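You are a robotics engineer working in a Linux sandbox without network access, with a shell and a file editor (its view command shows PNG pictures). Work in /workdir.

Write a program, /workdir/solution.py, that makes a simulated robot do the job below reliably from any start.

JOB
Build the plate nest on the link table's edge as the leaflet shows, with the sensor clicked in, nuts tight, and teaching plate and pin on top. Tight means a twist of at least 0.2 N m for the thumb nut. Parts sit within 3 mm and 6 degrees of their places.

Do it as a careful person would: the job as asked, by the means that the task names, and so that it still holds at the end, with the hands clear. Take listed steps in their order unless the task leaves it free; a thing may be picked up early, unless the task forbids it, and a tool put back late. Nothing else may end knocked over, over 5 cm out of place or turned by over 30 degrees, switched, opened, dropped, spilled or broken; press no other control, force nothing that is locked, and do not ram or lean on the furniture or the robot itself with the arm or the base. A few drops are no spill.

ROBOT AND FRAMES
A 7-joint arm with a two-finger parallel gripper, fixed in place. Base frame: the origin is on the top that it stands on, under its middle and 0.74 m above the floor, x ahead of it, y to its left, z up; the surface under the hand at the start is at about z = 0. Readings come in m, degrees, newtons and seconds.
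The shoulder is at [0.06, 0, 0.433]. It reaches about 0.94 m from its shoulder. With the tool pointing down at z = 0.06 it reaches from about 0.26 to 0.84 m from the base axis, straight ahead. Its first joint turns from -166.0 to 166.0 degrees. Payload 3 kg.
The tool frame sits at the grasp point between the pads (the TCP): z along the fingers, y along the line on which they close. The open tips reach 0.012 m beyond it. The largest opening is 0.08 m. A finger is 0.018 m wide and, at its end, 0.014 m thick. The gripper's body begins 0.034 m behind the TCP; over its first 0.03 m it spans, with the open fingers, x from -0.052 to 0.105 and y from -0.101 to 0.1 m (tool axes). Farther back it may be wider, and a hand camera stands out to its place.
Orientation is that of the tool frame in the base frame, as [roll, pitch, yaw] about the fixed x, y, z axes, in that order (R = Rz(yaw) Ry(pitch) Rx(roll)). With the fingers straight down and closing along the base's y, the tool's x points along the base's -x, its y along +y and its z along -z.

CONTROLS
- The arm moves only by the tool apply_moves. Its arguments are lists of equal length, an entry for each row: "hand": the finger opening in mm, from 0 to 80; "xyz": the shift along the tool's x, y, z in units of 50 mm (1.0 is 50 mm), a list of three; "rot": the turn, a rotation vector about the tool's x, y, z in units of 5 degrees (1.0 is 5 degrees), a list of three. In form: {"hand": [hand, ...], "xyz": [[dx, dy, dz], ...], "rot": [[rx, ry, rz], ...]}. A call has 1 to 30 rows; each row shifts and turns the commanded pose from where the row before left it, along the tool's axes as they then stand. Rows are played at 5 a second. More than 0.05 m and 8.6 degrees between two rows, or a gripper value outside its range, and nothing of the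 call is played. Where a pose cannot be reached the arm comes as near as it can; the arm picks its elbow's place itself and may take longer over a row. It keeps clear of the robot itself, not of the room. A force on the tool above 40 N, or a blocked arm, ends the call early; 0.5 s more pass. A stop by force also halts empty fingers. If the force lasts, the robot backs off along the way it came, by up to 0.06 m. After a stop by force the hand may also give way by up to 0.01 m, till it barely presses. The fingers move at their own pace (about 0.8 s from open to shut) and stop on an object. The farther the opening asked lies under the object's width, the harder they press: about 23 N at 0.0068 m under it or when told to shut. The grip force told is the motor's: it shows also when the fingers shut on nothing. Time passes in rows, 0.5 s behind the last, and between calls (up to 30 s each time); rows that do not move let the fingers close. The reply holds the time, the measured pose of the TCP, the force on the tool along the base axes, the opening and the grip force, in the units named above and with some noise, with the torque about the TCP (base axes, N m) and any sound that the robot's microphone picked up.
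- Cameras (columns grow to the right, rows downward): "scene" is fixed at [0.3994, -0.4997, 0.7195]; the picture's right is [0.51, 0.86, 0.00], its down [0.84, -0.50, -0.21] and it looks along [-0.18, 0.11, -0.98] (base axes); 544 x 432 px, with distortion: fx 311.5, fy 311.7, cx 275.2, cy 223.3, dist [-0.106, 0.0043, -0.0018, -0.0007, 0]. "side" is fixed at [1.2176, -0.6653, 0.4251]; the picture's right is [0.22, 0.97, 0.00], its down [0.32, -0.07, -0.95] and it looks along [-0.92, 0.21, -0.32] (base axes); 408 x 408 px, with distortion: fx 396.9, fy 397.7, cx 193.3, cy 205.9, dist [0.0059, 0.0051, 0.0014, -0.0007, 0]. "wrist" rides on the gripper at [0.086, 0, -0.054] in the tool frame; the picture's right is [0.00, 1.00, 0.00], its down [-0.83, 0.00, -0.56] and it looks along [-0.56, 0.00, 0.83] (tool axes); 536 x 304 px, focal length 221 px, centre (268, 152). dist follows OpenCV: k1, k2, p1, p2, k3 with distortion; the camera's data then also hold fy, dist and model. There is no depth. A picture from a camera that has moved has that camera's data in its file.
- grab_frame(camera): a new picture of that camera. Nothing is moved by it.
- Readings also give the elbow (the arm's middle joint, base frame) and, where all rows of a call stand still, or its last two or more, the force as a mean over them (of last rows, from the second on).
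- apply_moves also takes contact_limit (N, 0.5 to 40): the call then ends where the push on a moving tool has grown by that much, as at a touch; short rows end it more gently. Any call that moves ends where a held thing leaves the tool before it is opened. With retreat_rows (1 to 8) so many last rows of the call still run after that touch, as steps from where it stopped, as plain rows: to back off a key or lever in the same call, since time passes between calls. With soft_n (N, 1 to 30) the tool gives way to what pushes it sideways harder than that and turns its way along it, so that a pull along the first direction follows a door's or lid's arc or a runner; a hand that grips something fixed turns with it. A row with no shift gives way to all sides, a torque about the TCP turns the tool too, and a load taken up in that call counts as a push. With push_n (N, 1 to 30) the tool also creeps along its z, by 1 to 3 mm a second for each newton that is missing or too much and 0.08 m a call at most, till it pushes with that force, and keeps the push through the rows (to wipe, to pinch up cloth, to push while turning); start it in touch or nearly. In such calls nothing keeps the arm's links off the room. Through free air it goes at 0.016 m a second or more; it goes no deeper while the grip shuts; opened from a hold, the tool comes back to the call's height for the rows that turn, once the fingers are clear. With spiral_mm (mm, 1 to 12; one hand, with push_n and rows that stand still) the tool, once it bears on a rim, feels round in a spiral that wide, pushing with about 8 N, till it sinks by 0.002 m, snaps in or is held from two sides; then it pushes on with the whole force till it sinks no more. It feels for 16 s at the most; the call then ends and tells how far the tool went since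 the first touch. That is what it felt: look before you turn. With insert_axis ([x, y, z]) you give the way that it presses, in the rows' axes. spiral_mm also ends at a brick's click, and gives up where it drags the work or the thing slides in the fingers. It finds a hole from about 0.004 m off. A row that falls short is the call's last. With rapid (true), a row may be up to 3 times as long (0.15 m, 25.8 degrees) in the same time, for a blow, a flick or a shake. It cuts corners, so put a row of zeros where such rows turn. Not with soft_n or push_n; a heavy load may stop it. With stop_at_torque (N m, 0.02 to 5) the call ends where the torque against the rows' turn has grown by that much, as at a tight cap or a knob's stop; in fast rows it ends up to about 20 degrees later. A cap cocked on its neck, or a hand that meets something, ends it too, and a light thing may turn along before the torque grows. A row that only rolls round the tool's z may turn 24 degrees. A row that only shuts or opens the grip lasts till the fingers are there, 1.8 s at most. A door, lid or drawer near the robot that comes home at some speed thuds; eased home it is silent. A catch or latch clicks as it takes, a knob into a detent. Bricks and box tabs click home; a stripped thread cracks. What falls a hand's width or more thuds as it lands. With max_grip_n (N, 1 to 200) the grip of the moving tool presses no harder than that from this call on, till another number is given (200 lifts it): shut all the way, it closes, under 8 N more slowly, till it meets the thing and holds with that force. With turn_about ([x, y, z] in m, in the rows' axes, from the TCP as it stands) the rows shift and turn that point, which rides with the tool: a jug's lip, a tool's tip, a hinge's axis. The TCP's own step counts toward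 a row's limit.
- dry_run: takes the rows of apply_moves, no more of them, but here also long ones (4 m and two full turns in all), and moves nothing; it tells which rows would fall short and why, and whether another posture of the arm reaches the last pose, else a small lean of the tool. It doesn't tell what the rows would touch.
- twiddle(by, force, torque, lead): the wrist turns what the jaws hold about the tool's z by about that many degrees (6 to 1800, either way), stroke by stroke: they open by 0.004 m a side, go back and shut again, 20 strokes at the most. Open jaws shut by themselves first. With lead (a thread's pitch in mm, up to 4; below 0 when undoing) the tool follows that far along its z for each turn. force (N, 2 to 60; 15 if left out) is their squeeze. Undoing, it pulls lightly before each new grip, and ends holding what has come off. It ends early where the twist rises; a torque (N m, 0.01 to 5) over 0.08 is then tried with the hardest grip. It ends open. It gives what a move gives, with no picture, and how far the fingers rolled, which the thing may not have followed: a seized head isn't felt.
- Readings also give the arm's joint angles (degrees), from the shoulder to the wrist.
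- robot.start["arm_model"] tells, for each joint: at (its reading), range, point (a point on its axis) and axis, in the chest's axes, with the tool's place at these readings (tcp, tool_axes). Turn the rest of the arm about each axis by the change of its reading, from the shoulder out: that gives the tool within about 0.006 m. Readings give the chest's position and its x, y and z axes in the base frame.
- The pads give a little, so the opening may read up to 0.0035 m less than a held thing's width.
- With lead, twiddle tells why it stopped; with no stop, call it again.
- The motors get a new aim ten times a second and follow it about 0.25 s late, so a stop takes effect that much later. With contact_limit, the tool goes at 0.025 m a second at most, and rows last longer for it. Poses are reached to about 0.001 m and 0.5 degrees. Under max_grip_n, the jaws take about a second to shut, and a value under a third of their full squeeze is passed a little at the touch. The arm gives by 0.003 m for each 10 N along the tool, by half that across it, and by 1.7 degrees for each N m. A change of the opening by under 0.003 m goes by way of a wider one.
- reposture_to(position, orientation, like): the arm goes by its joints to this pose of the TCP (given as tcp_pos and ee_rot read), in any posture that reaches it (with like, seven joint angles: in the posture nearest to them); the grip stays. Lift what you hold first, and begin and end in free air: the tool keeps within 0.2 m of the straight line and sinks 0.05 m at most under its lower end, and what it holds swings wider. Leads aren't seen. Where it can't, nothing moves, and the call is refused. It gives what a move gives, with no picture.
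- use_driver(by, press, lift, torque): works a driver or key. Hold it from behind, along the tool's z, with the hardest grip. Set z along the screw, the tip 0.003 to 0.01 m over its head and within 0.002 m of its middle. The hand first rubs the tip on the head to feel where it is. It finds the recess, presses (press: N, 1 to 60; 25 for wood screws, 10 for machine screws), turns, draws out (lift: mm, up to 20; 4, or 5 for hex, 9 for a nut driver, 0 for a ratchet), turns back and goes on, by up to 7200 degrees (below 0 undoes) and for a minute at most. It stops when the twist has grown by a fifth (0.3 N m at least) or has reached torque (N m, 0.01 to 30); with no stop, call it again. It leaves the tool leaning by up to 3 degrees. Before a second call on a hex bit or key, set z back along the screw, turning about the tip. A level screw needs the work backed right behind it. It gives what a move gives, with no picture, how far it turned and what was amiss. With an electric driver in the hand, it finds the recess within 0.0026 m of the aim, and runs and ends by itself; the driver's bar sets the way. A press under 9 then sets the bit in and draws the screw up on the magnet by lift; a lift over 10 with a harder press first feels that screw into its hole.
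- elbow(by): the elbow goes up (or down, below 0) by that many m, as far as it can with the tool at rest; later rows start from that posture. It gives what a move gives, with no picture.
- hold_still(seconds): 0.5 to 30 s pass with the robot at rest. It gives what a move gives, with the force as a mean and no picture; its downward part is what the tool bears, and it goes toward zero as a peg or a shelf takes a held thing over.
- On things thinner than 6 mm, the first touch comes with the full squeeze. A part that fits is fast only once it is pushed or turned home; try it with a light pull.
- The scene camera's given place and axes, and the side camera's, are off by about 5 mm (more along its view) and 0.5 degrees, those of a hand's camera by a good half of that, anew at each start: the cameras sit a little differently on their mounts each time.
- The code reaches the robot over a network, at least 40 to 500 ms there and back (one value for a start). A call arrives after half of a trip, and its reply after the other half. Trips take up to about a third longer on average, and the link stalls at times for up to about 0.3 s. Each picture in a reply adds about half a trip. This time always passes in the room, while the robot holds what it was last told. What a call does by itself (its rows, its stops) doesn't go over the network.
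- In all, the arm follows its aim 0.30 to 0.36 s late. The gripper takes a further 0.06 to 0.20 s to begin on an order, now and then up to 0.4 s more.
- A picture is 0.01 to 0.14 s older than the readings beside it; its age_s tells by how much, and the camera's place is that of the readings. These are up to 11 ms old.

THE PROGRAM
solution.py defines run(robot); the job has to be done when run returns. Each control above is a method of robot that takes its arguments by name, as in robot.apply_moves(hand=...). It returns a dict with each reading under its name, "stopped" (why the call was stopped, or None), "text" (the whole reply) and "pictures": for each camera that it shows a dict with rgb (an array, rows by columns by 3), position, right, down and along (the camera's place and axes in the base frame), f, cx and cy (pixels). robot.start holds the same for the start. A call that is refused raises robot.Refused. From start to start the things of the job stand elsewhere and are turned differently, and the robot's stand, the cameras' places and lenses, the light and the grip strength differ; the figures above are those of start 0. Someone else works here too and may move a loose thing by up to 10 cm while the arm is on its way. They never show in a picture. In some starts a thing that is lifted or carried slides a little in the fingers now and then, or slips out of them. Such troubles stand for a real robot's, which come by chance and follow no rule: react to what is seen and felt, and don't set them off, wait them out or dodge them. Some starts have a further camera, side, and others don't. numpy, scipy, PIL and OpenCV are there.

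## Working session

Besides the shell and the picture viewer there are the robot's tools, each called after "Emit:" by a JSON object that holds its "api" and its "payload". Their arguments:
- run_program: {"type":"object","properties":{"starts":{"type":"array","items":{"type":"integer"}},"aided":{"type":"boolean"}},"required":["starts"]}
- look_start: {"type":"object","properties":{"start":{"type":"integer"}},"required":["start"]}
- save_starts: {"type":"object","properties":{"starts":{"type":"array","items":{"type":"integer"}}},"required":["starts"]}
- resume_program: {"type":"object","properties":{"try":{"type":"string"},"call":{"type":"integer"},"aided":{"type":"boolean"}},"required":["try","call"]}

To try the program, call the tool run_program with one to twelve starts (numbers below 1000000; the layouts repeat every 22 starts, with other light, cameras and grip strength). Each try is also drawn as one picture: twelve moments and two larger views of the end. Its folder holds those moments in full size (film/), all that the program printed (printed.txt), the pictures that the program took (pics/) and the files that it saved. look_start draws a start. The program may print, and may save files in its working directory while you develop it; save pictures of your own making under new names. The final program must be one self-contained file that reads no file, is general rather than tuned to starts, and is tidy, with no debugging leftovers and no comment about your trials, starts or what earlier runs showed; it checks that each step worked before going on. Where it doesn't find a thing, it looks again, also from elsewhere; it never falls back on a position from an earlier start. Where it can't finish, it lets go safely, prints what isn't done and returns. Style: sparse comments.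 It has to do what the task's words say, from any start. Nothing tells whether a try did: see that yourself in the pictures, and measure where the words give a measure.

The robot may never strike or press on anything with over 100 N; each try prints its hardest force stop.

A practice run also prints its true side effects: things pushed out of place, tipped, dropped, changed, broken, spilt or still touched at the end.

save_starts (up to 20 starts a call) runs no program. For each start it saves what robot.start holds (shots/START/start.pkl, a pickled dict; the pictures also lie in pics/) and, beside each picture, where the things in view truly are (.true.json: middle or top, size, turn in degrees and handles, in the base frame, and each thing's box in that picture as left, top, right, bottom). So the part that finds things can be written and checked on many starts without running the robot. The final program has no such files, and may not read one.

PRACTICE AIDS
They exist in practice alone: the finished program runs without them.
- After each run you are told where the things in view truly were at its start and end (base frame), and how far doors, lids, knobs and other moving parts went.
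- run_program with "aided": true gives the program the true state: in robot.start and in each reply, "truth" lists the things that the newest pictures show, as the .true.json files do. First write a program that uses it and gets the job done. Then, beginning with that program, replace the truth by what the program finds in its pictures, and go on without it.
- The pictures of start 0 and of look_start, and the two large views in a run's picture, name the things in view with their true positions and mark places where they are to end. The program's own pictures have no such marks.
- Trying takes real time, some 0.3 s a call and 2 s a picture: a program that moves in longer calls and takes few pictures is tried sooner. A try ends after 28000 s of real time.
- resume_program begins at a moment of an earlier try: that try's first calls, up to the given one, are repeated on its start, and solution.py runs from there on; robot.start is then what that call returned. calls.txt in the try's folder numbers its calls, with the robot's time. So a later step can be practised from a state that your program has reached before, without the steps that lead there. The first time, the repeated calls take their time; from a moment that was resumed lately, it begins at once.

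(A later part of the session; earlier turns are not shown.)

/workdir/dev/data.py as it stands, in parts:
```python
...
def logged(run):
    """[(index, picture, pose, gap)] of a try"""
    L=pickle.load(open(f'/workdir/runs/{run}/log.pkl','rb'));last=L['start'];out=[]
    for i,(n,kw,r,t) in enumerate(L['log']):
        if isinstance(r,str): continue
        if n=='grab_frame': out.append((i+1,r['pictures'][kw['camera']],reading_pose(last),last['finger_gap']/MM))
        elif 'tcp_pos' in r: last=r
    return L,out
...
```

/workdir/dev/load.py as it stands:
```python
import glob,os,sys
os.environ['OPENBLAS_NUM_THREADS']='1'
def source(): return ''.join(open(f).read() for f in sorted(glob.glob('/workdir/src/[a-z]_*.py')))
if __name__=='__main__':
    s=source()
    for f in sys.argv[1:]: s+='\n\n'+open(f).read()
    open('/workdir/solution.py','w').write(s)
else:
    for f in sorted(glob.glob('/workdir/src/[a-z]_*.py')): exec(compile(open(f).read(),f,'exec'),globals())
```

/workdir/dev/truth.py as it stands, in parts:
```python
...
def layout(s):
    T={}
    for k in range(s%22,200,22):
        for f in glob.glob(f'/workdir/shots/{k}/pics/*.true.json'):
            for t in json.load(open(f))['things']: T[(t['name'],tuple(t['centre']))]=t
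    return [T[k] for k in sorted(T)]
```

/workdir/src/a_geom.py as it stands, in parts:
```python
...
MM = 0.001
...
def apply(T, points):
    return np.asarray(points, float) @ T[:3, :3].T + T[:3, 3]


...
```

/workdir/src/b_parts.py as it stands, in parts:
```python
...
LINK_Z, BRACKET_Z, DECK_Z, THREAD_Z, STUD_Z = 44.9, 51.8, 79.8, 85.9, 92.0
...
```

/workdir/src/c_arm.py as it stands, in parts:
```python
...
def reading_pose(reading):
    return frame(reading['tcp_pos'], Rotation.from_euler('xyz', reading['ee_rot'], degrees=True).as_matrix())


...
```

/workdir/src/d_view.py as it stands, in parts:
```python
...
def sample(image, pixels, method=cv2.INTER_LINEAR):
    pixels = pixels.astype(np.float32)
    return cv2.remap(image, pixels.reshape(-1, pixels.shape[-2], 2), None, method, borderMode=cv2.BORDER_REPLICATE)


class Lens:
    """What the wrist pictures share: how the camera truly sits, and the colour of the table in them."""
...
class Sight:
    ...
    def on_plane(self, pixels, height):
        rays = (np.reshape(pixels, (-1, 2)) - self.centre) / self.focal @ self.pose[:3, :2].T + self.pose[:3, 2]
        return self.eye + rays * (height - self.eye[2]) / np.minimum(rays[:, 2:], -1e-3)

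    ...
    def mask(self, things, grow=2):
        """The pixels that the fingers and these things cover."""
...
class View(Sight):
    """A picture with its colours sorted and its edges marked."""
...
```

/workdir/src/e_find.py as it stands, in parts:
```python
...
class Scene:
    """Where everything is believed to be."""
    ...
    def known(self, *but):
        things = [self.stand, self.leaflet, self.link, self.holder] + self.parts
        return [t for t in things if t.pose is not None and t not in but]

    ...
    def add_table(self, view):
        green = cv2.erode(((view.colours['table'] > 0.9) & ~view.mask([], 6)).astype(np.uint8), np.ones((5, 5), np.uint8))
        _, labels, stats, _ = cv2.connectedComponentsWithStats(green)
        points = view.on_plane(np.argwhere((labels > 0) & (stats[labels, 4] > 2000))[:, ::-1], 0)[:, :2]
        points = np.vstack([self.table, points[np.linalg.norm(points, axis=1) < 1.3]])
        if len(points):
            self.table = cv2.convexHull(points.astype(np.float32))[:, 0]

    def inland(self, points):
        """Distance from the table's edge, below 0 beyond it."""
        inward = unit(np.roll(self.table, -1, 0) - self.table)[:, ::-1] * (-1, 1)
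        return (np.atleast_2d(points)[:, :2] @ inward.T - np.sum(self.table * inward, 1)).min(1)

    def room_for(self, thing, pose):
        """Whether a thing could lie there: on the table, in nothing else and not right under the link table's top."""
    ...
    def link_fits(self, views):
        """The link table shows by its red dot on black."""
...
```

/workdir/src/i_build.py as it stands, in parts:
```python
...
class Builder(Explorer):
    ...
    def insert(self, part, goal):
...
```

```bash
cd /workdir; cat src/i_build.py; cat dev/rec.py dev/resume.py dev/data.py
```

```text
# ---------------------------------------------------------------- building

PITCH, TIGHT = 1 * MM / (2 * np.pi), 0.3


class Builder(Explorer):
    def __init__(self, robot):
        super().__init__(robot)
        self.named = {part.name: part for part in self.scene.parts}
        self.last_seen, self.tight = {}, set()

    def seat(self, part):
        """The thing that a part goes onto, and the part's place in that thing's frame."""
        rank = [other for other in self.scene.parts if other.kind == part.kind].index(part)
        if part.kind == 'guide':
            i, j = CORNERS[rank]
            return self.named['deck'], shift(i * GUIDE_X * MM, j * GUIDE_Y * MM, -2 * MM) @ turn(z=np.arctan2(j, i) - 45 * DEG)
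        if part.kind == 'nut':
            return self.scene.link, shift(SIDES[rank] * STUD_X * MM, 0, (DECK_Z if part in self.tight else THREAD_Z) * MM)
        if part.kind == 'plate':
            return self.named['deck'], shift(z=31.2 * MM)
        if part.kind == 'pin':
            return self.named['plate'], shift(z=10.8 * MM)
        return self.scene.link, shift(z={'sensor': LINK_Z, 'spacer': BRACKET_Z, 'deck': DECK_Z - 10}[part.kind] * MM)

    def goal(self, part):
        base, local = self.seat(part)
        return (base.pose if base.seated or base is self.scene.link else self.goal(base)) @ local

    def planner(self, part, *absent):
        return Planner(self.scene, self.arm.model, part, self.scene.known(part, *absent))

    def planner_in_turn(self, part, tidied=False):
        """A planner that sees the parts before this one in their places; unless tidied, also where they lie now."""
        earlier = [other for other in self.scene.parts[:self.scene.parts.index(part)] if not other.seated]
        things = self.scene.known(part, *earlier * tidied) + [other.at(self.goal(other)) for other in earlier]
        return Planner(self.scene, self.arm.model, part, things)

    def lose(self, part, reason):
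        self.last_seen[part], part.pose, part.seated = part.centre, None, False
        raise Trouble(f'the {part} {reason}')

    def find(self, part):
        """Looks for a part, first in its seat if it was last seen near there."""
        last, goal = self.last_seen.get(part, self.scene.link.centre), self.goal(part)
        if part in self.last_seen and np.linalg.norm((last - goal[:3, 3])[:2]) < 0.04:
            part.pose = goal
            fit = self.look_closer(part) and self.seat_fit(part, leeway_of(3, 3, 3, 4, 4, 4))
            note('in seat?', fit)
            part.pose = fit.pose if fit and fit.likely and fit.sure else None
        if not self.survey([part], last, 0.12, fallen=True):
            raise Hopeless(f'the {part} is nowhere to be seen')

    def look_again(self, part):
        """Corrects the places of a part and of its loose neighbours by a new picture; tells how far the part was off."""
        self.views = []
        views, before = [self.look()], part.pose

        def nearby(thing):
            return search(thing, [thing.pose], disc(8 * MM, 2 * MM), 2 * MM, views, self.scene.known(thing))

        for thing in self.scene.known(part):
            if thing in self.scene.parts and not thing.seated and distance(thing.pose, before) < 0.15:
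                if views[0].shows(apply(thing.pose, thing.spots), self.scene.known(thing)).mean() > 0.8:
                    fit = nearby(thing)
                    thing.pose = fit.pose if fit.likely and fit.edge > 0.35 else thing.pose
        fits = [nearby(part), polish(part, before, views, self.scene.known(part), LYING)]
        if max(fit.edge for fit in fits) < 0.27:
            fits += [fit for fit in self.scene.fits(part, views, False) if fit.edge > 0.35 and self.scene.room_for(part, fit.pose)]
        fit = max(fits, key=lambda fit: (fit.likely, fit.score))
        note('hover', part, fit, ((fit.pose - before)[:3, 3] / MM).round(1))
        if not fit.likely:
            self.scene.letdowns.append((part.kind, part.centre))
            self.lose(part, 'is not where it was')
        part.pose = fit.pose
        return part.pose @ inverse(before)

    def holding(self):
        return self.arm.gap > self.held.width - 6

    def check_hold(self):
        if not self.holding():
            raise Trouble(f'the {self.held} has left the fingers')

    def take(self, part, grasp):
        arm = self.arm
        self.travel(grasp.tool @ grasp.approach[0], grasp.opening)
        planned, grasp.tool = grasp.tool, self.look_again(part) @ grasp.tool
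        if distance(planned, grasp.tool) > 5 * MM or angle_between(planned, grasp.tool) > 20 * DEG \
                or self.planner(part).taking(grasp) == np.inf:
            raise Replan
        self.move([grasp.tool @ grasp.approach[1], grasp.tool, grasp.tool], grasp.opening, contact_limit=6)
        self.look()
        fit = polish(part, part.pose, self.views, self.scene.known(part), leeway_of(2, 2, 0.6, 0.01, 0.01, 3))
        note('at', part, fit, ((fit.pose - part.pose)[:3, 3] / MM).round(1), 'arm', ((inverse(grasp.tool) @ arm.pose)[:3, 3] / MM).round(1))
        if not fit.likely:
            self.lose(part, 'is not between the fingers')
        if not arm.play([arm.aim] * 2, 0) or abs(arm.gap - grasp.width + 0.5) > 3.5:
            note('gap', arm.gap)
            arm.grip(max(grasp.opening, arm.gap + 3))
            self.lose(part, 'was missed')
        note('gap', round(arm.gap, 1), arm.reading['finger_force'])
        part.grip = inverse(arm.pose) @ fit.pose
        skew = rotvec(grasp.grip @ inverse(part.grip))[2]
        part.grip = turn(z=skew) @ part.grip
        part.grip[1, 3] = grasp.grip[1, 3]
        self.held, self.views, part.seated, part.width = part, [], False, grasp.width
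        out = shift(*grasp.exit) @ raised(arm.aim, 2 * MM)
        self.move([raised(arm.aim, 2 * MM), out, raised(out, 0.05)], step=0.02)
        self.check_hold()

    def check_grip(self, view):
        """Finds how the held part sits in the fingers; it may have slid down or swung."""
        part, tool, others = self.held, self.arm.pose, self.scene.known(self.held)
        self.check_hold()
        firm, steps = leeway_of(1, 1, 0.5, 1, 1, 1.5), np.arange(-12, 13, 2) * MM
        swings = [tool @ turn(y=angle * DEG) @ part.grip for angle in range(-24, 25, 4)]
        fits = [(0.0, polish(part, part.pose, [view], others, firm)),
                (0.06, search(part, [part.pose], grid([0], [0], np.arange(-15, -1, 1.5) * MM), 1.5 * MM, [view], others, firm)),
                (0.17, search(part, swings, grid(steps, [0], steps) @ tool[:3, :3].T, 2 * MM, [view], others,
                              leeway_of(3, 0.7, 3, 1, 5, 1.5), tool[:3, :3]))]
        handicap, fit = max(fits, key=lambda pair: pair[1].edge - pair[0])
        note('grip', 'SLID' * (handicap > 0), *[f'e{f.edge:.2f} {twist_of(inverse(tool) @ f.pose, part.grip, part)}' for _, f in fits])
        part.pose, part.grip = fit.pose, inverse(tool) @ fit.pose

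    def let_go(self, part):
        arm = self.arm
        self.held, self.views = None, []
        self.scene.give_berth(wide=True)
        part.pose = arm.pose @ part.grip
        self.move([arm.aim], part.width + 8)
        self.move([raised(arm.aim, 2 * MM), backed(raised(arm.aim, 2 * MM), 0.055)], step=0.02)

    def set_down(self, part, goal):
        self.travel(raised(goal @ inverse(part.grip), 0.03))
        self.check_grip(self.look())
        tool, early = goal @ inverse(part.grip), 3 * MM + 0.1 * part.shape.radius
        self.move([raised(tool, 0.02), raised(tool, early + 3 * MM)], contact_limit=5)
        self.arm.play([raised(tool, -3 * MM)], step=1.5 * MM, contact_limit=2.5)
        note('down', ((self.arm.pose - tool)[:3, 3] / MM).round(1))
        self.check_hold()
        if self.arm.pose[2, 3] > tool[2, 3] + early:
            raise Trouble(f'the {part} did not come down on the table')
        self.let_go(part)
        part.pose = goal

    def line_up(self, part, goal):
        """Brings the held part just over its seat, as one picture of both shows them; gives the tool's pose when it is in."""
        base, entry = self.seat(part)[0], ENTRY[part.kind] * MM
        self.travel(raised(goal @ inverse(part.grip), entry + 0.02))
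        for _ in range(3):
            view, expected = self.look(), goal @ inverse(part.grip)
            self.check_grip(view)
            seen = polish(base, base.pose, [view], self.scene.known(base), leeway_of(1.2, 1.2, 1, 0.2, 0.2, 1))
            tool = seen.pose @ inverse(base.pose) @ goal @ inverse(part.grip)
            note('base', base, seen, ((seen.pose - base.pose)[:3, 3] / MM).round(1))
            if distance(tool, expected) < 2.5 * MM and angle_between(tool, expected) < 3 * DEG:
                break
            if self.planner(part).leaving(part, goal, entry) == np.inf:
                raise Trouble(f'the {part} sits awry in the fingers')
            self.move([raised(tool, entry + 0.012)] * 3, contact_limit=6)
        self.move([raised(tool, entry + 6 * MM), raised(tool, entry + 2.5 * MM)], step=6 * MM)
        return tool

    def insert(self, part, goal):
        arm, tool = self.arm, self.line_up(part, goal)
        arm.sounds = []
        for _ in range(4):
            before = arm.pose[2, 3]
            arm.press(7 if part.kind == 'nut' else 11, spiral_mm=4)
            short = arm.pose[2, 3] - tool[2, 3]
            note('press', ((arm.pose - tool)[:3, 3] / MM).round(1), arm.sounds)
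            self.check_hold()
            if short < 2.2 * MM or before - arm.pose[2, 3] < 1.5 * MM:
                break
        if short > 3 * MM:
            raise Trouble(f'the {part} does not go in')
        if part.kind == 'sensor' and not self.clicked():
            raise Trouble('the sensor does not click in')
        self.let_go(part)
        part.pose = self.goal(part)
        self.check_seat(part)

    def clicked(self):
        """Whether the sensor was heard to snap in, or else holds against a light pull."""
        arm = self.arm
        if 'snap' not in arm.sounds[-1:]:
            arm.press(22)
            arm.play([raised(arm.aim, 1.5 * MM)] * 3)
        if 'snap' in arm.sounds[-1:]:
            return True
        holds = not arm.play([raised(arm.aim, 5 * MM)], step=0.5 * MM, contact_limit=2.5)
        arm.press(11)
        return holds or 'snap' in arm.sounds[-1:]

    def seat_fit(self, part, leeway):
        """How the part sits in its seat, or on the way down to it."""
        others, goal = self.scene.known(part), self.goal(part)
        moves = grid([0], [0], np.arange(3, ENTRY[part.kind] + 5, 1.5) * MM)
        down = polish(part, goal, self.views, others, leeway_of(0.7, 0.7, 1, 1.5, 1.5, 2))
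        proud = search(part, [goal], moves, 1.5 * MM, self.views, others, leeway)
        note('seat', part, down, ((down.pose - goal)[:3, 3] / MM).round(1), round(angle_between(down.pose, goal) / DEG, 1), f'proud e{proud.edge:.2f}', ((proud.pose - goal)[:3, 3] / MM).round(1))
        return proud if proud.edge > down.edge + 0.05 else down

    def check_seat(self, part):
        """Looks whether the part is in its place; in doubt, also from another side."""
        goal = part.pose = self.goal(part)
        for look in (self.look, lambda: self.look_closer(part)):
            look()
            fit = self.seat_fit(part, leeway_of(1, 1, 3, 2, 2, 2))
            off = (fit.pose - goal)[:3, 3]
            part.seated = fit.edge > 0.14 and max(np.hypot(*off[:2]), off[2]) < 2.5 * MM and angle_between(fit.pose, goal) < 4.5 * DEG
            if part.seated:
                return
        if fit.edge < 0.2:
            self.lose(part, 'is not in its place')
        part.pose = fit.pose
        raise Trouble(f'the {part} is not right down in its place')

    def tighten(self, nut):
        """Spins a nut down its stud in strokes, slowly for the last turn, then step by step up to the torque."""
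        arm, link = self.arm, self.scene.link
        seat = link.pose @ shift(*self.seat(nut)[1][:2, 3], DECK_Z * MM)
        yaw, stroke = self.planner(nut).stroke(seat)
        if stroke < 40 * DEG:
            raise Hopeless('there is no room to turn the nuts')
        left = max(nut.pose[2, 3] - seat[2, 3], 0)

        def tool(angle):
            return tool_pose(seat[:3, 3] + (NUT_GRIP + max(left, 0)) * UP, yaw - angle)

        self.travel(raised(tool(0), 0.035), NUT_OPEN + 4)
        self.move([tool(0)] * 2, contact_limit=6)
        angle, stalls = 0.0, 0
        while left > -4 * MM and stalls < 30:
            if angle > stroke - 5 * DEG:
                self.move([arm.aim], NUT_OPEN)
                self.move([tool(angle)])
                arm.roll(-angle, 0, 23 * DEG)
                angle = 0.0
            if arm.opening:
                self.move([arm.aim], 0)
                if abs(arm.gap - HOLDS['nut'].width) > 4:
                    self.move([arm.aim], NUT_OPEN)
                    self.lose(nut, 'is not on its stud')
            before = arm.aim
            if stalls:
                step = 4 * DEG
                arm.roll(step, 0, 2.5 * DEG)
            else:
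                fast = left > 1 * MM
                step = min(stroke - angle, (left - 0.9 * MM) / PITCH if fast else 140 * DEG)
                if not arm.roll(step, PITCH * step, (23 if fast else 5) * DEG, stop_at_torque=0.12):
                    step, stalls = (rotvec(inverse(before) @ arm.aim)[2] + 0.3) % (2 * np.pi) - 0.3, -3
            angle, left, torque = angle + step, left - PITCH * step, arm.reading['wrist_torque'][2]
            note('turn', round(step / DEG), f'left {left / MM:.1f}', torque, ((arm.pose - tool(angle))[:3, 3] / MM).round(1), arm.reading['ft_force'], arm.reading.get('heard', ''))
            nut.pose = raised(seat, max(left, 0))
            if torque >= TIGHT or (stalls > 14 and torque > 0.24):
                break
            stalls = stalls + 1 if stalls < 0 or torque > 0.09 else 0
        self.move([arm.aim], NUT_OPEN + 4)
        self.move([raised(arm.aim, 0.05)], step=0.02)
        self.views = []
        self.tight.add(nut)
        try:
            self.check_seat(nut)
            if torque < 0.24:
                raise Trouble(f'the {nut} does not get tight')
        except Trouble:
            self.tight.remove(nut)
            nut.seated = nut.pose is not None
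            raise

    def slide(self, part, tool, way):
        """Draws a part along the table under a fingertip."""
        arm = self.arm
        self.travel(backed(tool, HOVER), 30)
        planned, tool = tool, self.look_again(part) @ tool
        if distance(planned, tool) > 4 * MM:
            raise Replan
        self.move([arm.aim], 0)
        self.move([raised(tool, 0.02), raised(tool, 6 * MM)], contact_limit=5)
        arm.play([raised(tool, -4 * MM)], step=1.5 * MM, contact_limit=3)
        start = arm.pose
        arm.press(8, way * min(1, 0.1 / np.linalg.norm(way)))
        note('slid', ((start - tool)[:3, 3] / MM).round(1), ((arm.pose - start)[:3, 3] / MM).round(1), (way / MM).round())
        part.pose, self.views = shift(*(arm.pose - start)[:2, 3]) @ part.pose, []
        self.move([raised(arm.aim, 0.01), backed(raised(arm.aim, 0.01), HOVER)])
        self.move([arm.aim], 50)
        self.look_again(part)

    def bring_out(self, part, direct=np.inf):
        """Moves a part to where it will be handy, if that is safer than the direct way to its seat; tells whether it did."""
        now, later, seat, stuck = self.planner(part), self.planner_in_turn(part), self.goal(part), direct == np.inf
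        plan = now.to_stopover(part.pose, np.eye(4), later, seat, min(direct - 2.5, 14))
        if stuck and not plan.grasp and not upright(part.pose):
            sides = [rest for rest in part.rests if abs(rest[2, 2]) < 0.5]
            plan = now.to_stopover(part.pose, max(sides, key=lambda rest: rest[2, :3] @ part.pose[2, :3]), later, seat, 14)
        slide = now.slide(part.pose, later, seat) if stuck and plan.cost > 11 else None
        note('OUT', part, round(plan.cost, 1), plan.grasp and (plan.grasp.tows, plan.grasp.family[2:]), slide and slide[1])
        if slide:
            self.slide(part, *slide)
        elif plan.grasp:
            self.take(part, plan.grasp)
            self.set_down(part, plan.goal)
        return bool(slide or plan.grasp)

    def make_room(self, part):
        """Moves a loose neighbour that keeps the hand from a part; tells whether it did."""
        loose = [t for t in self.scene.known(part) if t in self.scene.parts and not t.seated and distance(t.pose, part.pose) < 0.15]
        loose.sort(key=lambda other: distance(other.pose, part.pose))
        return any(self.planner(part, other).takes(part.pose) and self.bring_out(other) for other in loose[:3])

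    def clear_way(self):
        """Parts that would be hard to take in their turn are moved out before the nest stands in the way."""
        for part in self.scene.parts[2:]:
            if part.pose is not None and not part.seated:
                direct = self.planner_in_turn(part, tidied=True).to_seat(part.pose, self.goal(part)).cost
                if direct > 6.5 and not self.bring_out(part, direct) and direct == np.inf and self.make_room(part):
                    self.bring_out(part)

    def advance(self, part):
        """One step towards having the part in its place."""
        if part.seated:
            return self.tighten(part)
        if part.pose is None:
            self.find(part)
        plan = self.planner(part).to_seat(part.pose, self.goal(part))
        note('PLAN', part, round(plan.cost, 1), plan.grasp and plan.grasp.family[2:])
        if plan.cost > 7 and self.bring_out(part, plan.cost):
            return None
        if plan.grasp:
            self.take(part, plan.grasp)
            return self.insert(part, plan.goal)
        if self.make_room(part):
            return None
        if self.scene.wide:
            return self.scene.give_berth(wide=False)
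        self.scene.letdowns.append((part.kind, part.centre))
        return self.lose(part, 'cannot be reached')

    def back_off(self):
        """Gets the hand, and what it still holds, into free space."""
        arm, part = self.arm, self.held
        if part:
            part.pose = arm.pose @ part.grip
            if not self.holding():
                self.held, self.views, self.last_seen[part], part.pose = None, [], part.centre, None
        for _ in range(4):
            if self.room().margin(arm.pose, arm.gap, self.held) > 13 * MM:
                break
            arm.play([raised(arm.aim, 0.025) if self.held else backed(arm.aim, 0.025)], step=0.0125)

    def put_away(self):
        """Sets the held part down in the open."""
        part = self.held
        planner = self.planner(part)
        for rest in part.rests:
            for stop in planner.stopovers(self.arm.pose[:3, 3], rest):
                cost, goal = planner.best_leaving(part, stop, 0)
                if cost < 7:
                    return self.set_down(part, goal)
        raise Hopeless(f'there is no place to set the {part} down')

    def deliver(self, again):
        """After a trouble with a part still in hand: to its seat once more if its turn has come, else onto the table."""
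        part = self.held
        self.check_grip(self.look())
        cost, goal = self.planner(part).best_leaving(part, self.goal(part), ENTRY[part.kind] * MM)
        if again and part is self.undone()[0] and part.width == HOLDS[part.kind].width and cost < 9:
            self.insert(part, goal)
        else:
            self.put_away()

    def undone(self):
        return [part for part in self.scene.parts if not part.seated or (part.kind == 'nut' and part not in self.tight)]

    def build(self):
        self.explore()
        self.work(False)

    def work(self, cleared):
        tries = collections.Counter()
        while self.undone():
            part = self.undone()[0]
            tries[part] += 1
            if tries[part] > 14:
                raise Hopeless(f'the {part} could not be fitted')
            checkpoint(self)
            try:
                if self.held:
                    self.deliver(tries[part] % 3)
                elif not cleared:
                    self.clear_way()
                    cleared = True
                else:
                    self.advance(part)
            except Replan:
                continue
            except Trouble as trouble:
                print(f'Trying again: {trouble}.')
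                note('TROUBLE', trouble)
                self.back_off()

    def withdraw(self):
        if self.held:
            self.back_off()
        if self.held:
            self.put_away()
        self.back_off()
        self.arm.play([raised(self.arm.aim, 0.06)], 80)


def run(robot):
    builder = Builder(robot)
    try:
        builder.build()
    except (Hopeless, Trouble) as reason:
        print(f'Stopping: {reason}.')
    builder.withdraw()
    undone = builder.undone()
    print('Not done: ' + ', '.join(map(str, undone)) if undone else 'The plate nest is built.')
import pickle,time,traceback,glob,os
LOG=open('notes.txt','w');LOUD=False
T0=[time.time(),None]
def note(*a):
    r=T0[1]
    print(f'[{len(r.log)}]' if r else '',*a,flush=True,file=LOG)
    if LOUD: print(f'[{len(r.log)}]' if r else '',*a,flush=True)
def twist_of(a,b,part):
    return ((apply(a,part.shape.centre)-apply(b,part.shape.centre))/MM).round(1).tolist()+(rotvec(a@inverse(b))/DEG).round(1).tolist()
def checkpoint(b):
    s=b.scene
    pickle.dump(dict(things={t.name:(t.pose,t.grip,t.seated) for t in [s.link,s.leaflet,s.holder]+s.parts},table=s.table,lens=b.lens.__dict__,
      held=b.held and b.held.name,tight=[t.name for t in b.tight],last={t.name:p for t,p in b.last_seen.items()},opening=b.arm.opening,width=b.held and b.held.width),open(f'state{len(T0[1].log)}.pkl','wb'))
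class Recorder:
    def __init__(s,robot): s.robot,s.start,s.Refused,s.log=robot,robot.start,robot.Refused,[]
    def __getattr__(s,name):
        def call(**kw):
            t=time.process_time()
            try: r=getattr(s.robot,name)(**kw)
            except s.Refused as e:
                s.log.append((name,kw,str(e),t));note('REFUSED',name,str(e)[:200]);raise
            s.log.append((name,kw,r,t))
            if r.get('stopped'): note('STOP',name,str(r['stopped'])[:140])
            return r
        return call
_run=run
def run(robot):
    r=Recorder(robot);T0[1]=r
    try: _run(r)
    except Exception: traceback.print_exc(file=__import__('sys').stdout)
    finally:
        pickle.dump(dict(start=r.start,log=r.log),open('log.pkl','wb'));print('cpu',round(time.process_time()),'real',round(time.time()-T0[0]),'calls',len(r.log))
def resumed(robot,run,state):
    old=pickle.load(open(f'/workdir/runs/{run}/log.pkl','rb'))['start'];now=robot.start
    robot.start=old;b=Builder(robot);b.arm.take(now,rebase=True)
    st=pickle.load(open(f'/workdir/runs/{run}/state{state}.pkl','rb'));s=b.scene
    for t in [s.link,s.leaflet,s.holder]+s.parts:
        t.pose,t.grip,t.seated=st['things'][t.name]
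        if t.name==st['held']: b.held=t;t.width=st.get('width') or HOLDS[t.kind].width
    s.table=st['table'];b.lens.__dict__.update(st['lens']);b.arm.opening=st['opening']
    b.tight={b.named[n] for n in st.get('tight',[])};b.last_seen={b.named[n]:p for n,p in st.get('last',{}).items()}
    return b
import pickle,glob,numpy as np
from truth import layout
from load import *
KIND={'corner guide':'guide','height spacer':'spacer','nest deck':'deck','plate sensor':'sensor','teaching pin':'pin','teaching plate':'plate','thumb nut':'nut','parts holder':'holder','leaflet':'leaflet'}
def true_poses(s):
    out=[]
    for t in layout(s):
        if t['name'] not in KIND: print(t);continue
        out.append((KIND[t['name']],shift(t['centre'][0],t['centre'][1],0)@turn(z=t['yaw']*DEG),t))
    return out
def surveys():
    return {int(f.split('start')[1].split('/')[0]):pickle.load(open(f,'rb')) for f in sorted(glob.glob('/workdir/runs/008_start*/log.pkl'))}
def logged(run):
    """[(index, picture, pose, gap)] of a try"""
    L=pickle.load(open(f'/workdir/runs/{run}/log.pkl','rb'));last=L['start'];out=[]
    for i,(n,kw,r,t) in enumerate(L['log']):
        if isinstance(r,str): continue
        if n=='grab_frame': out.append((i+1,r['pictures'][kw['camera']],reading_pose(last),last['finger_gap']/MM))
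        elif 'tcp_pos' in r: last=r
    return L,out
def mount_of(run):
    import re
    m=re.search(r'mount \[(.*?)\] \[(.*?)\]',''.join(open(f).read() for f in glob.glob(f'/workdir/runs/{run}/*.txt')))
    return np.r_[np.array(m[1].split(),float)*MM,np.array(m[2].split(),float)*DEG]
import re
np.set_printoptions(suppress=True,linewidth=200)
_LOG={}
def view_of(run,call):
    """a View of a logged picture, with the run's calibration"""
    if run not in _LOG:
        L,P=logged(run);lens=Lens()
        m=re.search(r'mount \[(.*?)\] \[(.*?)\]',open(f'/workdir/runs/{run}/notes.txt').read())
        if m: lens.mount=np.r_[np.array(m[1].split(),float)*MM,np.array(m[2].split(),float)*DEG]
        for i,p,t,g in P[:6]: View(p,lens,t,g)
        _LOG[run]=({i:(p,t,g) for i,p,t,g in P},lens)
    P,lens=_LOG[run];p,t,g=P[call]
    return View(p,lens,t,g)
def state_of(run,call):
    n=max(k for k in [int(f.split('state')[1][:-4]) for f in glob.glob(f'/workdir/runs/{run}/state*.pkl')] if k<=call)
    st=pickle.load(open(f'/workdir/runs/{run}/state{n}.pkl','rb'));s=Scene()
    for t in [s.link,s.leaflet,s.holder]+s.parts: t.pose,t.grip,t.seated=st['things'][t.name]
    s.table=st['table'];return s
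```

```bash
cd /workdir; cat runs/018_start36/notes.txt | cut -c1-200 | head -60; cat runs/018_start36/printed.txt | tail -8; ls runs/018_start36 runs/018_start36/pics | head -60; cat dev/montage.py dev/crop.py
```

```text
[0] guess e0.07 c0.17 px733 at [405.  -11.5  -0. ] up1.00
[2] leaflet e0.52 c0.72 px780 at [555.7  -5.4  -0. ] up1.00
[5] leaflet e0.49 c0.76 px1531 at [551.1  -7.   -0. ] up1.00
[7] leaflet e0.50 c0.79 px2253 at [555.7  -6.5   0. ] up1.00
[7] link table None
[10] link table None
[12] link table None
[15] link table None
[18] link table None
[21] link table None
[24] link table None
[27] link table None
[29] link table None
[33] link table None
[37] link table None
[39] link table None
[43] link table None
Stopping: the link table and the leaflet were not both found.
Not done: sensor, spacer, deck, first nut, second nut, red guide, first black guide, second black guide, third black guide, plate, pin
cpu 21 real 178 calls 48
runs/018_start36:
calls.txt
film
film.png
log.pkl
notes.txt
pics
printed.txt
solution.py

runs/018_start36/pics:
000_scene.json
000_scene.png
000_side.json
000_side.png
000_wrist.json
000_wrist.png
002_wrist.json
002_wrist.png
006_wrist.json
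006_wrist.png
009_wrist.json
009_wrist.png
013_wrist.json
013_wrist.png
016_wrist.json
016_wrist.png
020_wrist.json
020_wrist.png
024_wrist.json
024_wrist.png
028_wrist.json
028_wrist.png
032_wrist.json
032_wrist.png
036_wrist.json
036_wrist.png
038_wrist.json
038_wrist.png
044_wrist.json
044_wrist.png
049_wrist.json
049_wrist.png
051_wrist.json
051_wrist.png
056_wrist.json
056_wrist.png
062_wrist.json
062_wrist.png
import cv2,sys,numpy as np
def montage(ims,cols,out,labels=None):
    h=max(i.shape[0] for i in ims);w=max(i.shape[1] for i in ims)
    rows=(len(ims)+cols-1)//cols
    M=np.zeros((rows*h,cols*w,3),np.uint8)
    for k,i in enumerate(ims):
        i=i.copy()
        if labels: cv2.putText(i,str(labels[k]),(4,16),0,0.55,(0,255,255),1)
        M[k//cols*h:k//cols*h+i.shape[0],k%cols*w:k%cols*w+i.shape[1]]=i
    cv2.imwrite(out,M)
if __name__=='__main__':
    out=sys.argv[1];cols=int(sys.argv[2]);sc=float(sys.argv[3])
    fs=sys.argv[4:]
    ims=[cv2.resize(cv2.imread(f),None,fx=sc,fy=sc,interpolation=cv2.INTER_CUBIC if sc>1 else cv2.INTER_AREA) for f in fs]
    montage(ims,cols,out,[f.split('/')[-1][:-4] if 'shots' not in f else f.split('/')[1] for f in fs])
from data import *
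from montage import montage
import sys
# run:call:x,y,z(mm)[:half]
ims=[];lab=[];C={}
for a in sys.argv[2:]:
    f=a.split(':');run=f[0]
    if run not in C: C[run]=logged(run)[1]
    i,p,t,g=[x for x in C[run] if x[0]==int(f[1])][0]
    S=Sight(p,Lens().camera(t),t,g);h=int(f[3]) if len(f)>3 else 50
    c=S.project(np.array([[float(v) for v in f[2].split(',')]])*MM)[0]
    lo=np.clip((c-h).astype(int),0,S.size-2*h);im=p['rgb'][lo[1]:lo[1]+2*h,lo[0]:lo[0]+2*h,::-1]
    ims.append(cv2.resize(im,(320,320),interpolation=cv2.INTER_CUBIC));lab.append(run.split('_')[1]+':'+f[1])
montage(ims,int(sys.argv[1]),'view/m.png',lab)
```

```bash
cd /workdir; python3 dev/montage.py view/m.png 4 0.75 runs/018_start36/pics/000_scene.png runs/018_start36/pics/0*_wrist.png; cat dev/truth.py; python3 -c "
import sys; sys.path.insert(0,'dev')
from truth import layout
for t in layout(36): print(t)"
```

```text
import json,glob,numpy as np
def layout(s):
    T={}
    for k in range(s%22,200,22):
        for f in glob.glob(f'/workdir/shots/{k}/pics/*.true.json'):
            for t in json.load(open(f))['things']: T[(t['name'],tuple(t['centre']))]=t
    return [T[k] for k in sorted(T)]
{'name': 'corner guide', 'centre': [0.267, 0.265, 0.022], 'size': [0.022, 0.022, 0.043], 'yaw': 102.0, 'tilt': 0, 'foot_top_z': [0.0, 0.043], 'box': [209, 200, 222, 215]}
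{'name': 'corner guide', 'centre': [0.394, 0.422, 0.022], 'size': [0.022, 0.022, 0.043], 'yaw': -28.0, 'tilt': 0, 'foot_top_z': [0.0, 0.043], 'box': [170, 272, 186, 284]}
{'name': 'corner guide', 'centre': [0.415, 0.238, 0.011], 'size': [0.022, 0.022, 0.043], 'yaw': -70.0, 'tilt': 90, 'foot_top_z': [0.0, 0.022], 'box': [153, 208, 167, 224]}
{'name': 'corner guide', 'centre': [0.465, 0.451, 0.022], 'size': [0.022, 0.022, 0.043], 'yaw': -163.0, 'tilt': 0, 'foot_top_z': [0.0, 0.043], 'box': [142, 291, 160, 305]}
{'name': 'height spacer', 'centre': [0.741, 0.345, 0.009], 'size': [0.086, 0.044, 0.018], 'yaw': 175.0, 'tilt': 0, 'foot_top_z': [0.0, 0.018], 'box': [28, 274, 65, 302]}
{'name': 'leaflet', 'centre': [0.554, -0.008, 0.133], 'size': [0.42, 0.193, 0.265], 'yaw': -178.0, 'tilt': 0, 'foot_top_z': [0.0, 0.265], 'box': [165, 63, 320, 209]}
{'name': 'nest deck', 'centre': [0.851, 0.18, 0.005], 'size': [0.15, 0.107, 0.01], 'yaw': -86.0, 'tilt': 0, 'foot_top_z': [0.0, 0.01], 'box': [-5, 213, 32, 274]}
{'name': 'parts holder', 'centre': [0.25, 0.38, 0.01], 'size': [0.2, 0.1, 0.019], 'yaw': 180.0, 'tilt': 0, 'foot_top_z': [0.0, 0.019], 'box': [189, 218, 276, 279]}
{'name': 'plate sensor', 'centre': [0.122, 0.443, 0.018], 'size': [0.016, 0.016, 0.036], 'yaw': 141.0, 'tilt': 0, 'foot_top_z': [0.0, 0.036], 'box': [286, 250, 292, 260]}
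{'name': 'teaching pin', 'centre': [0.406, 0.172, 0.025], 'size': [0.016, 0.016, 0.05], 'yaw': -50.0, 'tilt': 0, 'foot_top_z': [0.0, 0.05], 'box': [153, 187, 163, 198]}
{'name': 'teaching plate', 'centre': [0.295, 0.167, 0.015], 'size': [0.128, 0.086, 0.03], 'yaw': -178.0, 'tilt': 0, 'foot_top_z': [0.0, 0.03], 'box': [174, 165, 225, 204]}
{'name': 'thumb nut', 'centre': [0.172, 0.476, 0.009], 'size': [0.027, 0.027, 0.017], 'yaw': 54.0, 'tilt': 0, 'foot_top_z': [0.0, 0.017], 'box': [268, 268, 279, 280]}
{'name': 'thumb nut', 'centre': [0.493, 0.343, 0.009], 'size': [0.027, 0.027, 0.017], 'yaw': -164.0, 'tilt': 0, 'foot_top_z': [0.0, 0.017], 'box': [131, 255, 143, 267]}
```

View /workdir/view/m.png

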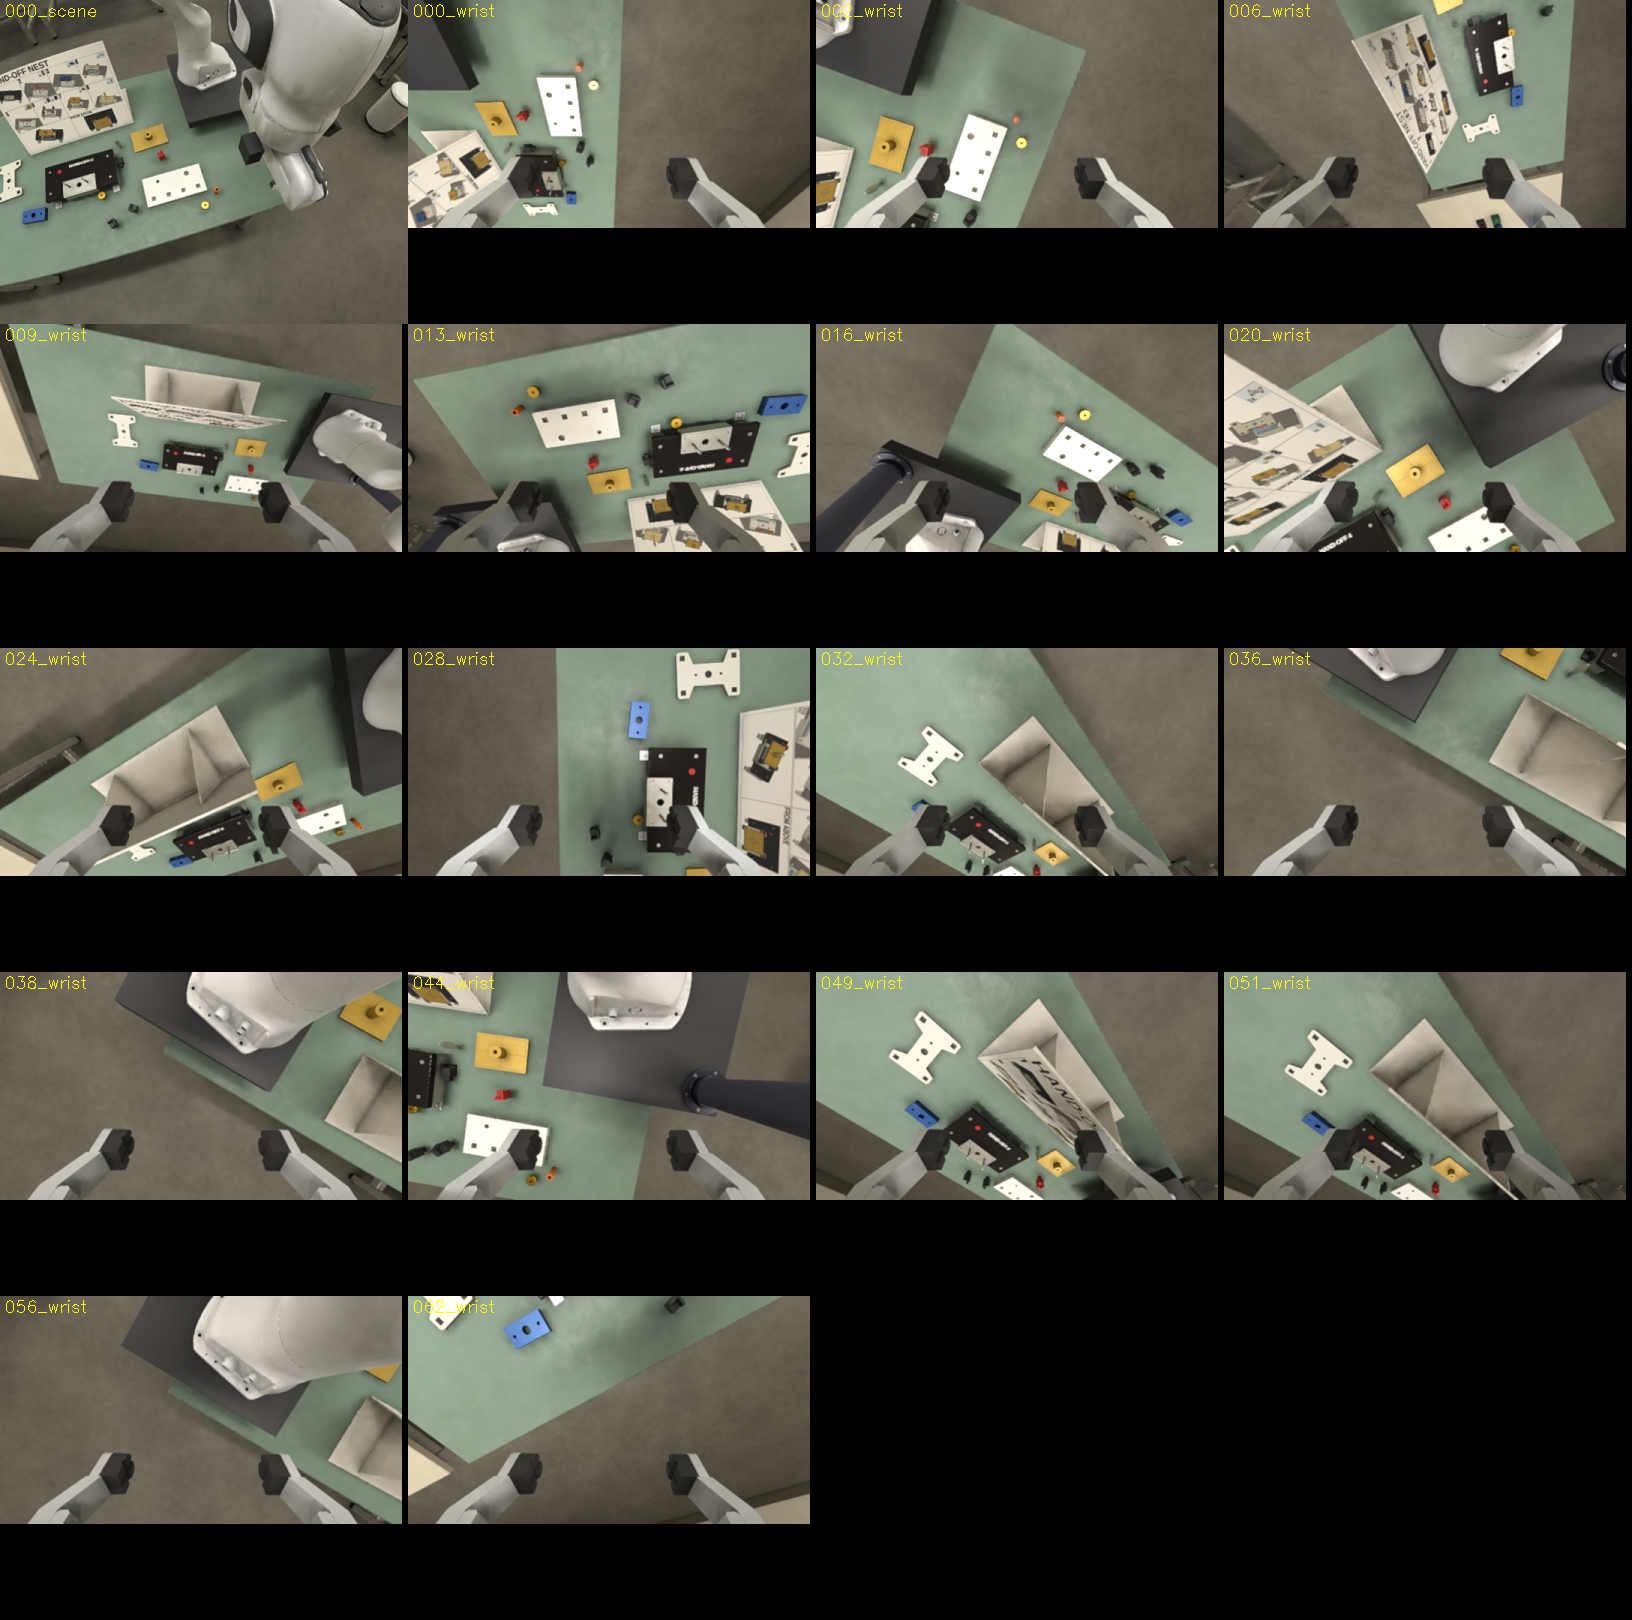

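```bash
cd /workdir; cat > dev/t14.py <<'E'
from data import *
run='018_start36'
L,P=logged(run);lens=Lens();st=L['start']
sc=Scene();ov=View(st['pictures']['scene'],Lens(),reading_pose(st),80,fixed=True);sc.add_table(ov)
V=[View(p,lens,t,g) for i,p,t,g in P]
for v in V: sc.add_table(v)
dot=np.array([-70,72.1,LINK_Z])*MM
for k,view in enumerate([ov]+V):
    dark = cv2.blur(view.colours['black'], (25, 25))
    red = (view.colours['red'] > 0.5) & ~view.mask(sc.known())
    _, _, stats, middles = cv2.connectedComponentsWithStats(red.astype(np.uint8))
    for middle, area in zip(middles[1:], stats[1:, 4]):
        seed = view.on_plane(middle, dot[2])[0]
        size = area * (apply(view.inverse, seed)[2] / view.focal) ** 2 / (np.pi * (7 * MM) ** 2)
        if area>3: print(k,(seed/MM).round(),area,round(size,2),sample(dark, middle[None, None])[0, 0].round(2),sc.inland(seed).round(2))
for f in sc.link_fits(V[:8]): print(f, sc.room_for(sc.link,f.pose))
print(np.exp(lens.table))
E
cd dev; python3 t14.py | head -80
```

```text
0 [ 668. -118.   45.] 16 0.88 0.16 [0.06]
0 [685. -76.  45.] 8 0.42 0.09 [0.1]
0 [488.  50.  45.] 12 0.6 0.45 [0.22]
0 [266. 281.  45.] 91 3.87 0.05 [0.28]
0 [624. 235.  45.] 82 3.26 0.79 [0.32]
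1 [254. 269.  45.] 241 4.69 0.08 [0.29]
2 [480.  52.  45.] 12 0.52 0.31 [0.22]
2 [618. 226.  45.] 72 3.52 0.85 [0.33]
3 [622. 224.  45.] 67 4.49 0.88 [0.33]
3 [277. 253.  45.] 66 4.99 0.12 [0.3]
4 [268. 281.  45.] 180 4.52 0.08 [0.28]
4 [617. 229.  45.] 108 2.66 0.76 [0.33]
5 [246. 279.  45.] 149 4.51 0.07 [0.28]
5 [503.  29.  45.] 7 0.39 0.46 [0.2]
6 [ 537. -105.   45.] 13 0.24 0.06 [0.07]
6 [493.  47.  45.] 16 0.31 0.46 [0.22]
6 [266. 254.  45.] 223 4.44 0.06 [0.3]
7 [272. 244.  45.] 181 5.32 0.11 [0.31]
7 [620. 222.  45.] 75 2.96 0.85 [0.33]
8 [682.  21.  45.] 7 0.13 0.15 [0.19]
8 [622. 231.  45.] 147 2.79 0.77 [0.33]
8 [479.  56.  45.] 6 0.12 0.61 [0.23]
8 [474.  41.  45.] 27 0.54 0.79 [0.21]
9 [626. 226.  45.] 84 2.83 0.86 [0.33]
9 [302. 247.  45.] 92 4.88 0.1 [0.31]
12 [488.  55.  45.] 8 0.14 0.7 [0.23]
12 [257. 258.  45.] 242 4.6 0.05 [0.3]
13 [648.  13.  45.] 12 0.24 0.55 [0.19]
13 [624. 227.  45.] 98 2.8 0.84 [0.33]
13 [292. 253.  45.] 123 5.83 0.15 [0.3]
14 [625. 227.  45.] 88 2.72 0.85 [0.33]
14 [296. 249.  45.] 123 6.13 0.16 [0.31]
e0.03 c0.26 px5419 at [544.2 -25.1   0. ] up1.00 True
e0.03 c0.25 px5526 at [433.9 -48.9  -0. ] up1.00 True
e-0.01 c0.35 px4743 at [528.2 139.2   0. ] up1.00 True
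e-0.01 c0.38 px4689 at [527.3 146.2  -0. ] up1.00 True
[138.58334 154.30466 133.47704]
```

```bash
cd /workdir; grep -n -v "turn" runs/018_start26/notes.txt | cut -c1-170 | sed -n 15,70p; ls runs/018_start26/pics | grep png | tr '\n' ' '
```

```text
15:[17] second nut e0.27 c0.99 px523 at [ 410.5 -458.     0. ] up1.00
16:[17] first black guide e0.36 c0.87 px584 at [ 446.7 -534.1    0. ] up1.00
17:[17] second black guide e0.33 c0.92 px1011 at [  89.6 -536.9    0. ] up1.00
18:[17] third black guide e0.23 c0.97 px847 at [ 312.1 -376.3    0. ] up1.00
19:[19] third black guide e0.28 c0.97 px1039 at [ 312.5 -374.6   -0. ] up1.00
20:[19] pin e0.26 c0.81 px34 at [-129.7 -340.1   -0. ] up1.00
21:[24] pin e0.26 c0.69 px172 at [ 132.4 -530.9    0. ] up1.00
22:[29] pin e0.18 c0.61 px89 at [-129.8 -339.3   -0. ] up1.00
23:[34] pin None
24:[39] pin None
25:[42] pin e0.27 c0.55 px255 at [-135.2 -362.9    7.9] up0.00
26:[46] pin e0.16 c0.81 px267 at [ 278.7 -478.1    7.9] up-0.00
27:[51] pin e0.25 c0.52 px342 at [-135.3 -363.2    7.9] up-0.00
28:[56] pin e0.34 c0.39 px506 at [-153.3 -276.9    7.9] up0.00
29:[56] OUT pin inf None None
30:[56] PLAN sensor 0.5 (0, 0)
31:[61] hover sensor e0.63 c0.89 px194 at [ 435.2 -169.9    0. ] up1.00 [-5.7 -5.4 -0. ]
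32:[61] PLAN sensor 0.5 (0, 0)
33:[63] hover sensor e0.64 c0.90 px196 at [ 435.4 -169.7    0. ] up1.00 [0.2 0.2 0. ]
34:[65] at sensor e0.44 c0.93 px526 at [ 435.4 -169.7   -0. ] up1.00 [-0. -0. -0.] arm [-0.  -0.6 -0.1]
35:[66] gap 14.7 44.9
36:[71] grip  e0.17 [-0.6, -0.7, -0.1, 0.5, -0.3, -0.0] e0.04 [0.1, -0.2, 4.6, 0.6, 0.0, 0.0] e0.25 [-3.0, -0.6, -1.1, 0.2, 25.7, -0.0]
37:[71] base link table e0.31 c0.93 px1543 at [ 248.8 -501.6    0.7] up1.00 [-0.4  0.4  0.7]
38:[73] STOP apply_moves stopped in row 4: it sank and bears again, or is held from two sides; the commanded pose is now the measured one
39:[73] press [ 1.1  0.3 -0.2] ['snap']
40:[76] seat sensor e0.57 c0.88 px163 at [ 249.  -501.9   44.3] up1.00 [-0.3  0.2 -0.6] 0.5 proud e0.23 [-0.2  0.1  3.1]
41:[76] PLAN spacer 5.8 (0, 20)
42:[80] hover spacer e0.06 c0.01 px526 at [ 314.3 -472.    -0. ] up1.00 [-3.3  2.  -0. ]
43:[80] TROUBLE the spacer is not where it was
44:[80] spacer None
45:[83] spacer None
46:[86] spacer None
47:[88] spacer None
48:[91] spacer None
49:[93] spacer None
50:[95] spacer None
51:[97] spacer None
52:[99] spacer None
53:[102] spacer None
54:[108] spacer None
55:[113] spacer None
56:[115] spacer None
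57:[117] spacer None
000_scene.png 000_side.png 000_wrist.png 002_wrist.png 005_wrist.png 007_wrist.png 011_wrist.png 014_wrist.png 016_wrist.png 019_wrist.png 021_wrist.png 024_wrist.png 031_wrist.png 038_wrist.png 045_wrist.png 051_wrist.png 055_wrist.png 060_wrist.png 066_wrist.png 072_wrist.png 078_wrist.png 080_wrist.png 083_wrist.png 089_wrist.png 095_wrist.png 099_wrist.png 102_wrist.png 106_wrist.png 108_wrist.png 112_wrist.png 114_wrist.png 116_wrist.png 119_wrist.png 121_wrist.png 124_wrist.png 131_wrist.png 137_wrist.png 139_wrist.png 141_wrist.png 147_wrist.png 
```

```bash
cd /workdir; p=runs/018_start26/pics; python3 dev/montage.py view/m.png 3 1.0 $p/000_scene.png $p/011_wrist.png $p/016_wrist.png $p/083_wrist.png $p/089_wrist.png $p/102_wrist.png $p/106_wrist.png $p/108_wrist.png $p/112_wrist.png $p/114_wrist.png $p/116_wrist.png $p/121_wrist.png; sed -n 1,14p runs/018_start26/notes.txt | cut -c1-150;  python3 -c "
import sys; sys.path.insert(0,'dev')
from truth import layout
for t in layout(26): print(t['name'],t['centre'],t['yaw'],t['tilt'])"
```

```text
[0] guess e0.04 c0.42 px780 at [ -65.5 -415.7    0. ] up1.00
[2] leaflet e0.48 c0.56 px2174 at [ -49.3 -487.8   -0. ] up1.00
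[4] leaflet e0.34 c0.56 px2879 at [ -48.9 -487.8   -0. ] up1.00
[4] link table None
[6] link table e0.26 c0.78 px2168 at [ 253.  -505.7    0. ] up1.00
[9] link table e0.28 c0.73 px2983 at [ 248.2 -504.2    0. ] up1.00
[17] mount [2.05 1.14 1.03] [0.03 0.21 0.11] [e0.15 c0.68 px1704 at [ 249.2 -502.1   -0. ] up1.00, e0.25 c0.85 px1436 at [ 249.2 -502.1   -0. ] up1.00
[17] parts holder e0.52 c0.76 px1583 at [ 332.1 -197.9    0. ] up1.00
[17] deck e0.47 c0.37 px2199 at [ 235.2 -755.7    0. ] up1.00
[17] plate e0.49 c0.98 px1792 at [ 159.7 -286.1    0. ] up1.00
[17] spacer e0.41 c0.93 px1329 at [ 317.5 -473.9   -0. ] up1.00
[17] red guide e0.35 c0.79 px698 at [ 227.6 -126.5    0. ] up1.00
[17] sensor e0.38 c0.92 px370 at [ 440.9 -164.5    0. ] up1.00
[17] first nut e0.33 c0.96 px391 at [ 431.7 -335.2    0. ] up1.00
corner guide [0.092, -0.537, 0.022] -71.0 0
corner guide [0.226, -0.133, 0.022] 99.0 0
corner guide [0.31, -0.377, 0.022] -173.0 0
corner guide [0.444, -0.533, 0.022] -100.0 0
corner guide [0.444, -0.532, 0.022] -100.0 0
height spacer [0.316, -0.474, 0.009] 48.0 0
leaflet [-0.05, -0.487, 0.133] 87.0 0
leaflet [-0.049, -0.487, 0.133] 87.0 0
nest deck [0.235, -0.754, 0.005] 31.0 0
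plate sensor [0.436, -0.169, 0.018] -89.0 0
plate sensor [0.436, -0.168, 0.018] -89.0 0
teaching pin [0.135, -0.531, 0.025] -1.0 0
teaching plate [0.16, -0.287, 0.015] -115.0 0
thumb nut [0.408, -0.457, 0.009] -26.0 0
thumb nut [0.428, -0.335, 0.009] 89.0 0
thumb nut [0.429, -0.335, 0.009] 89.0 0
```

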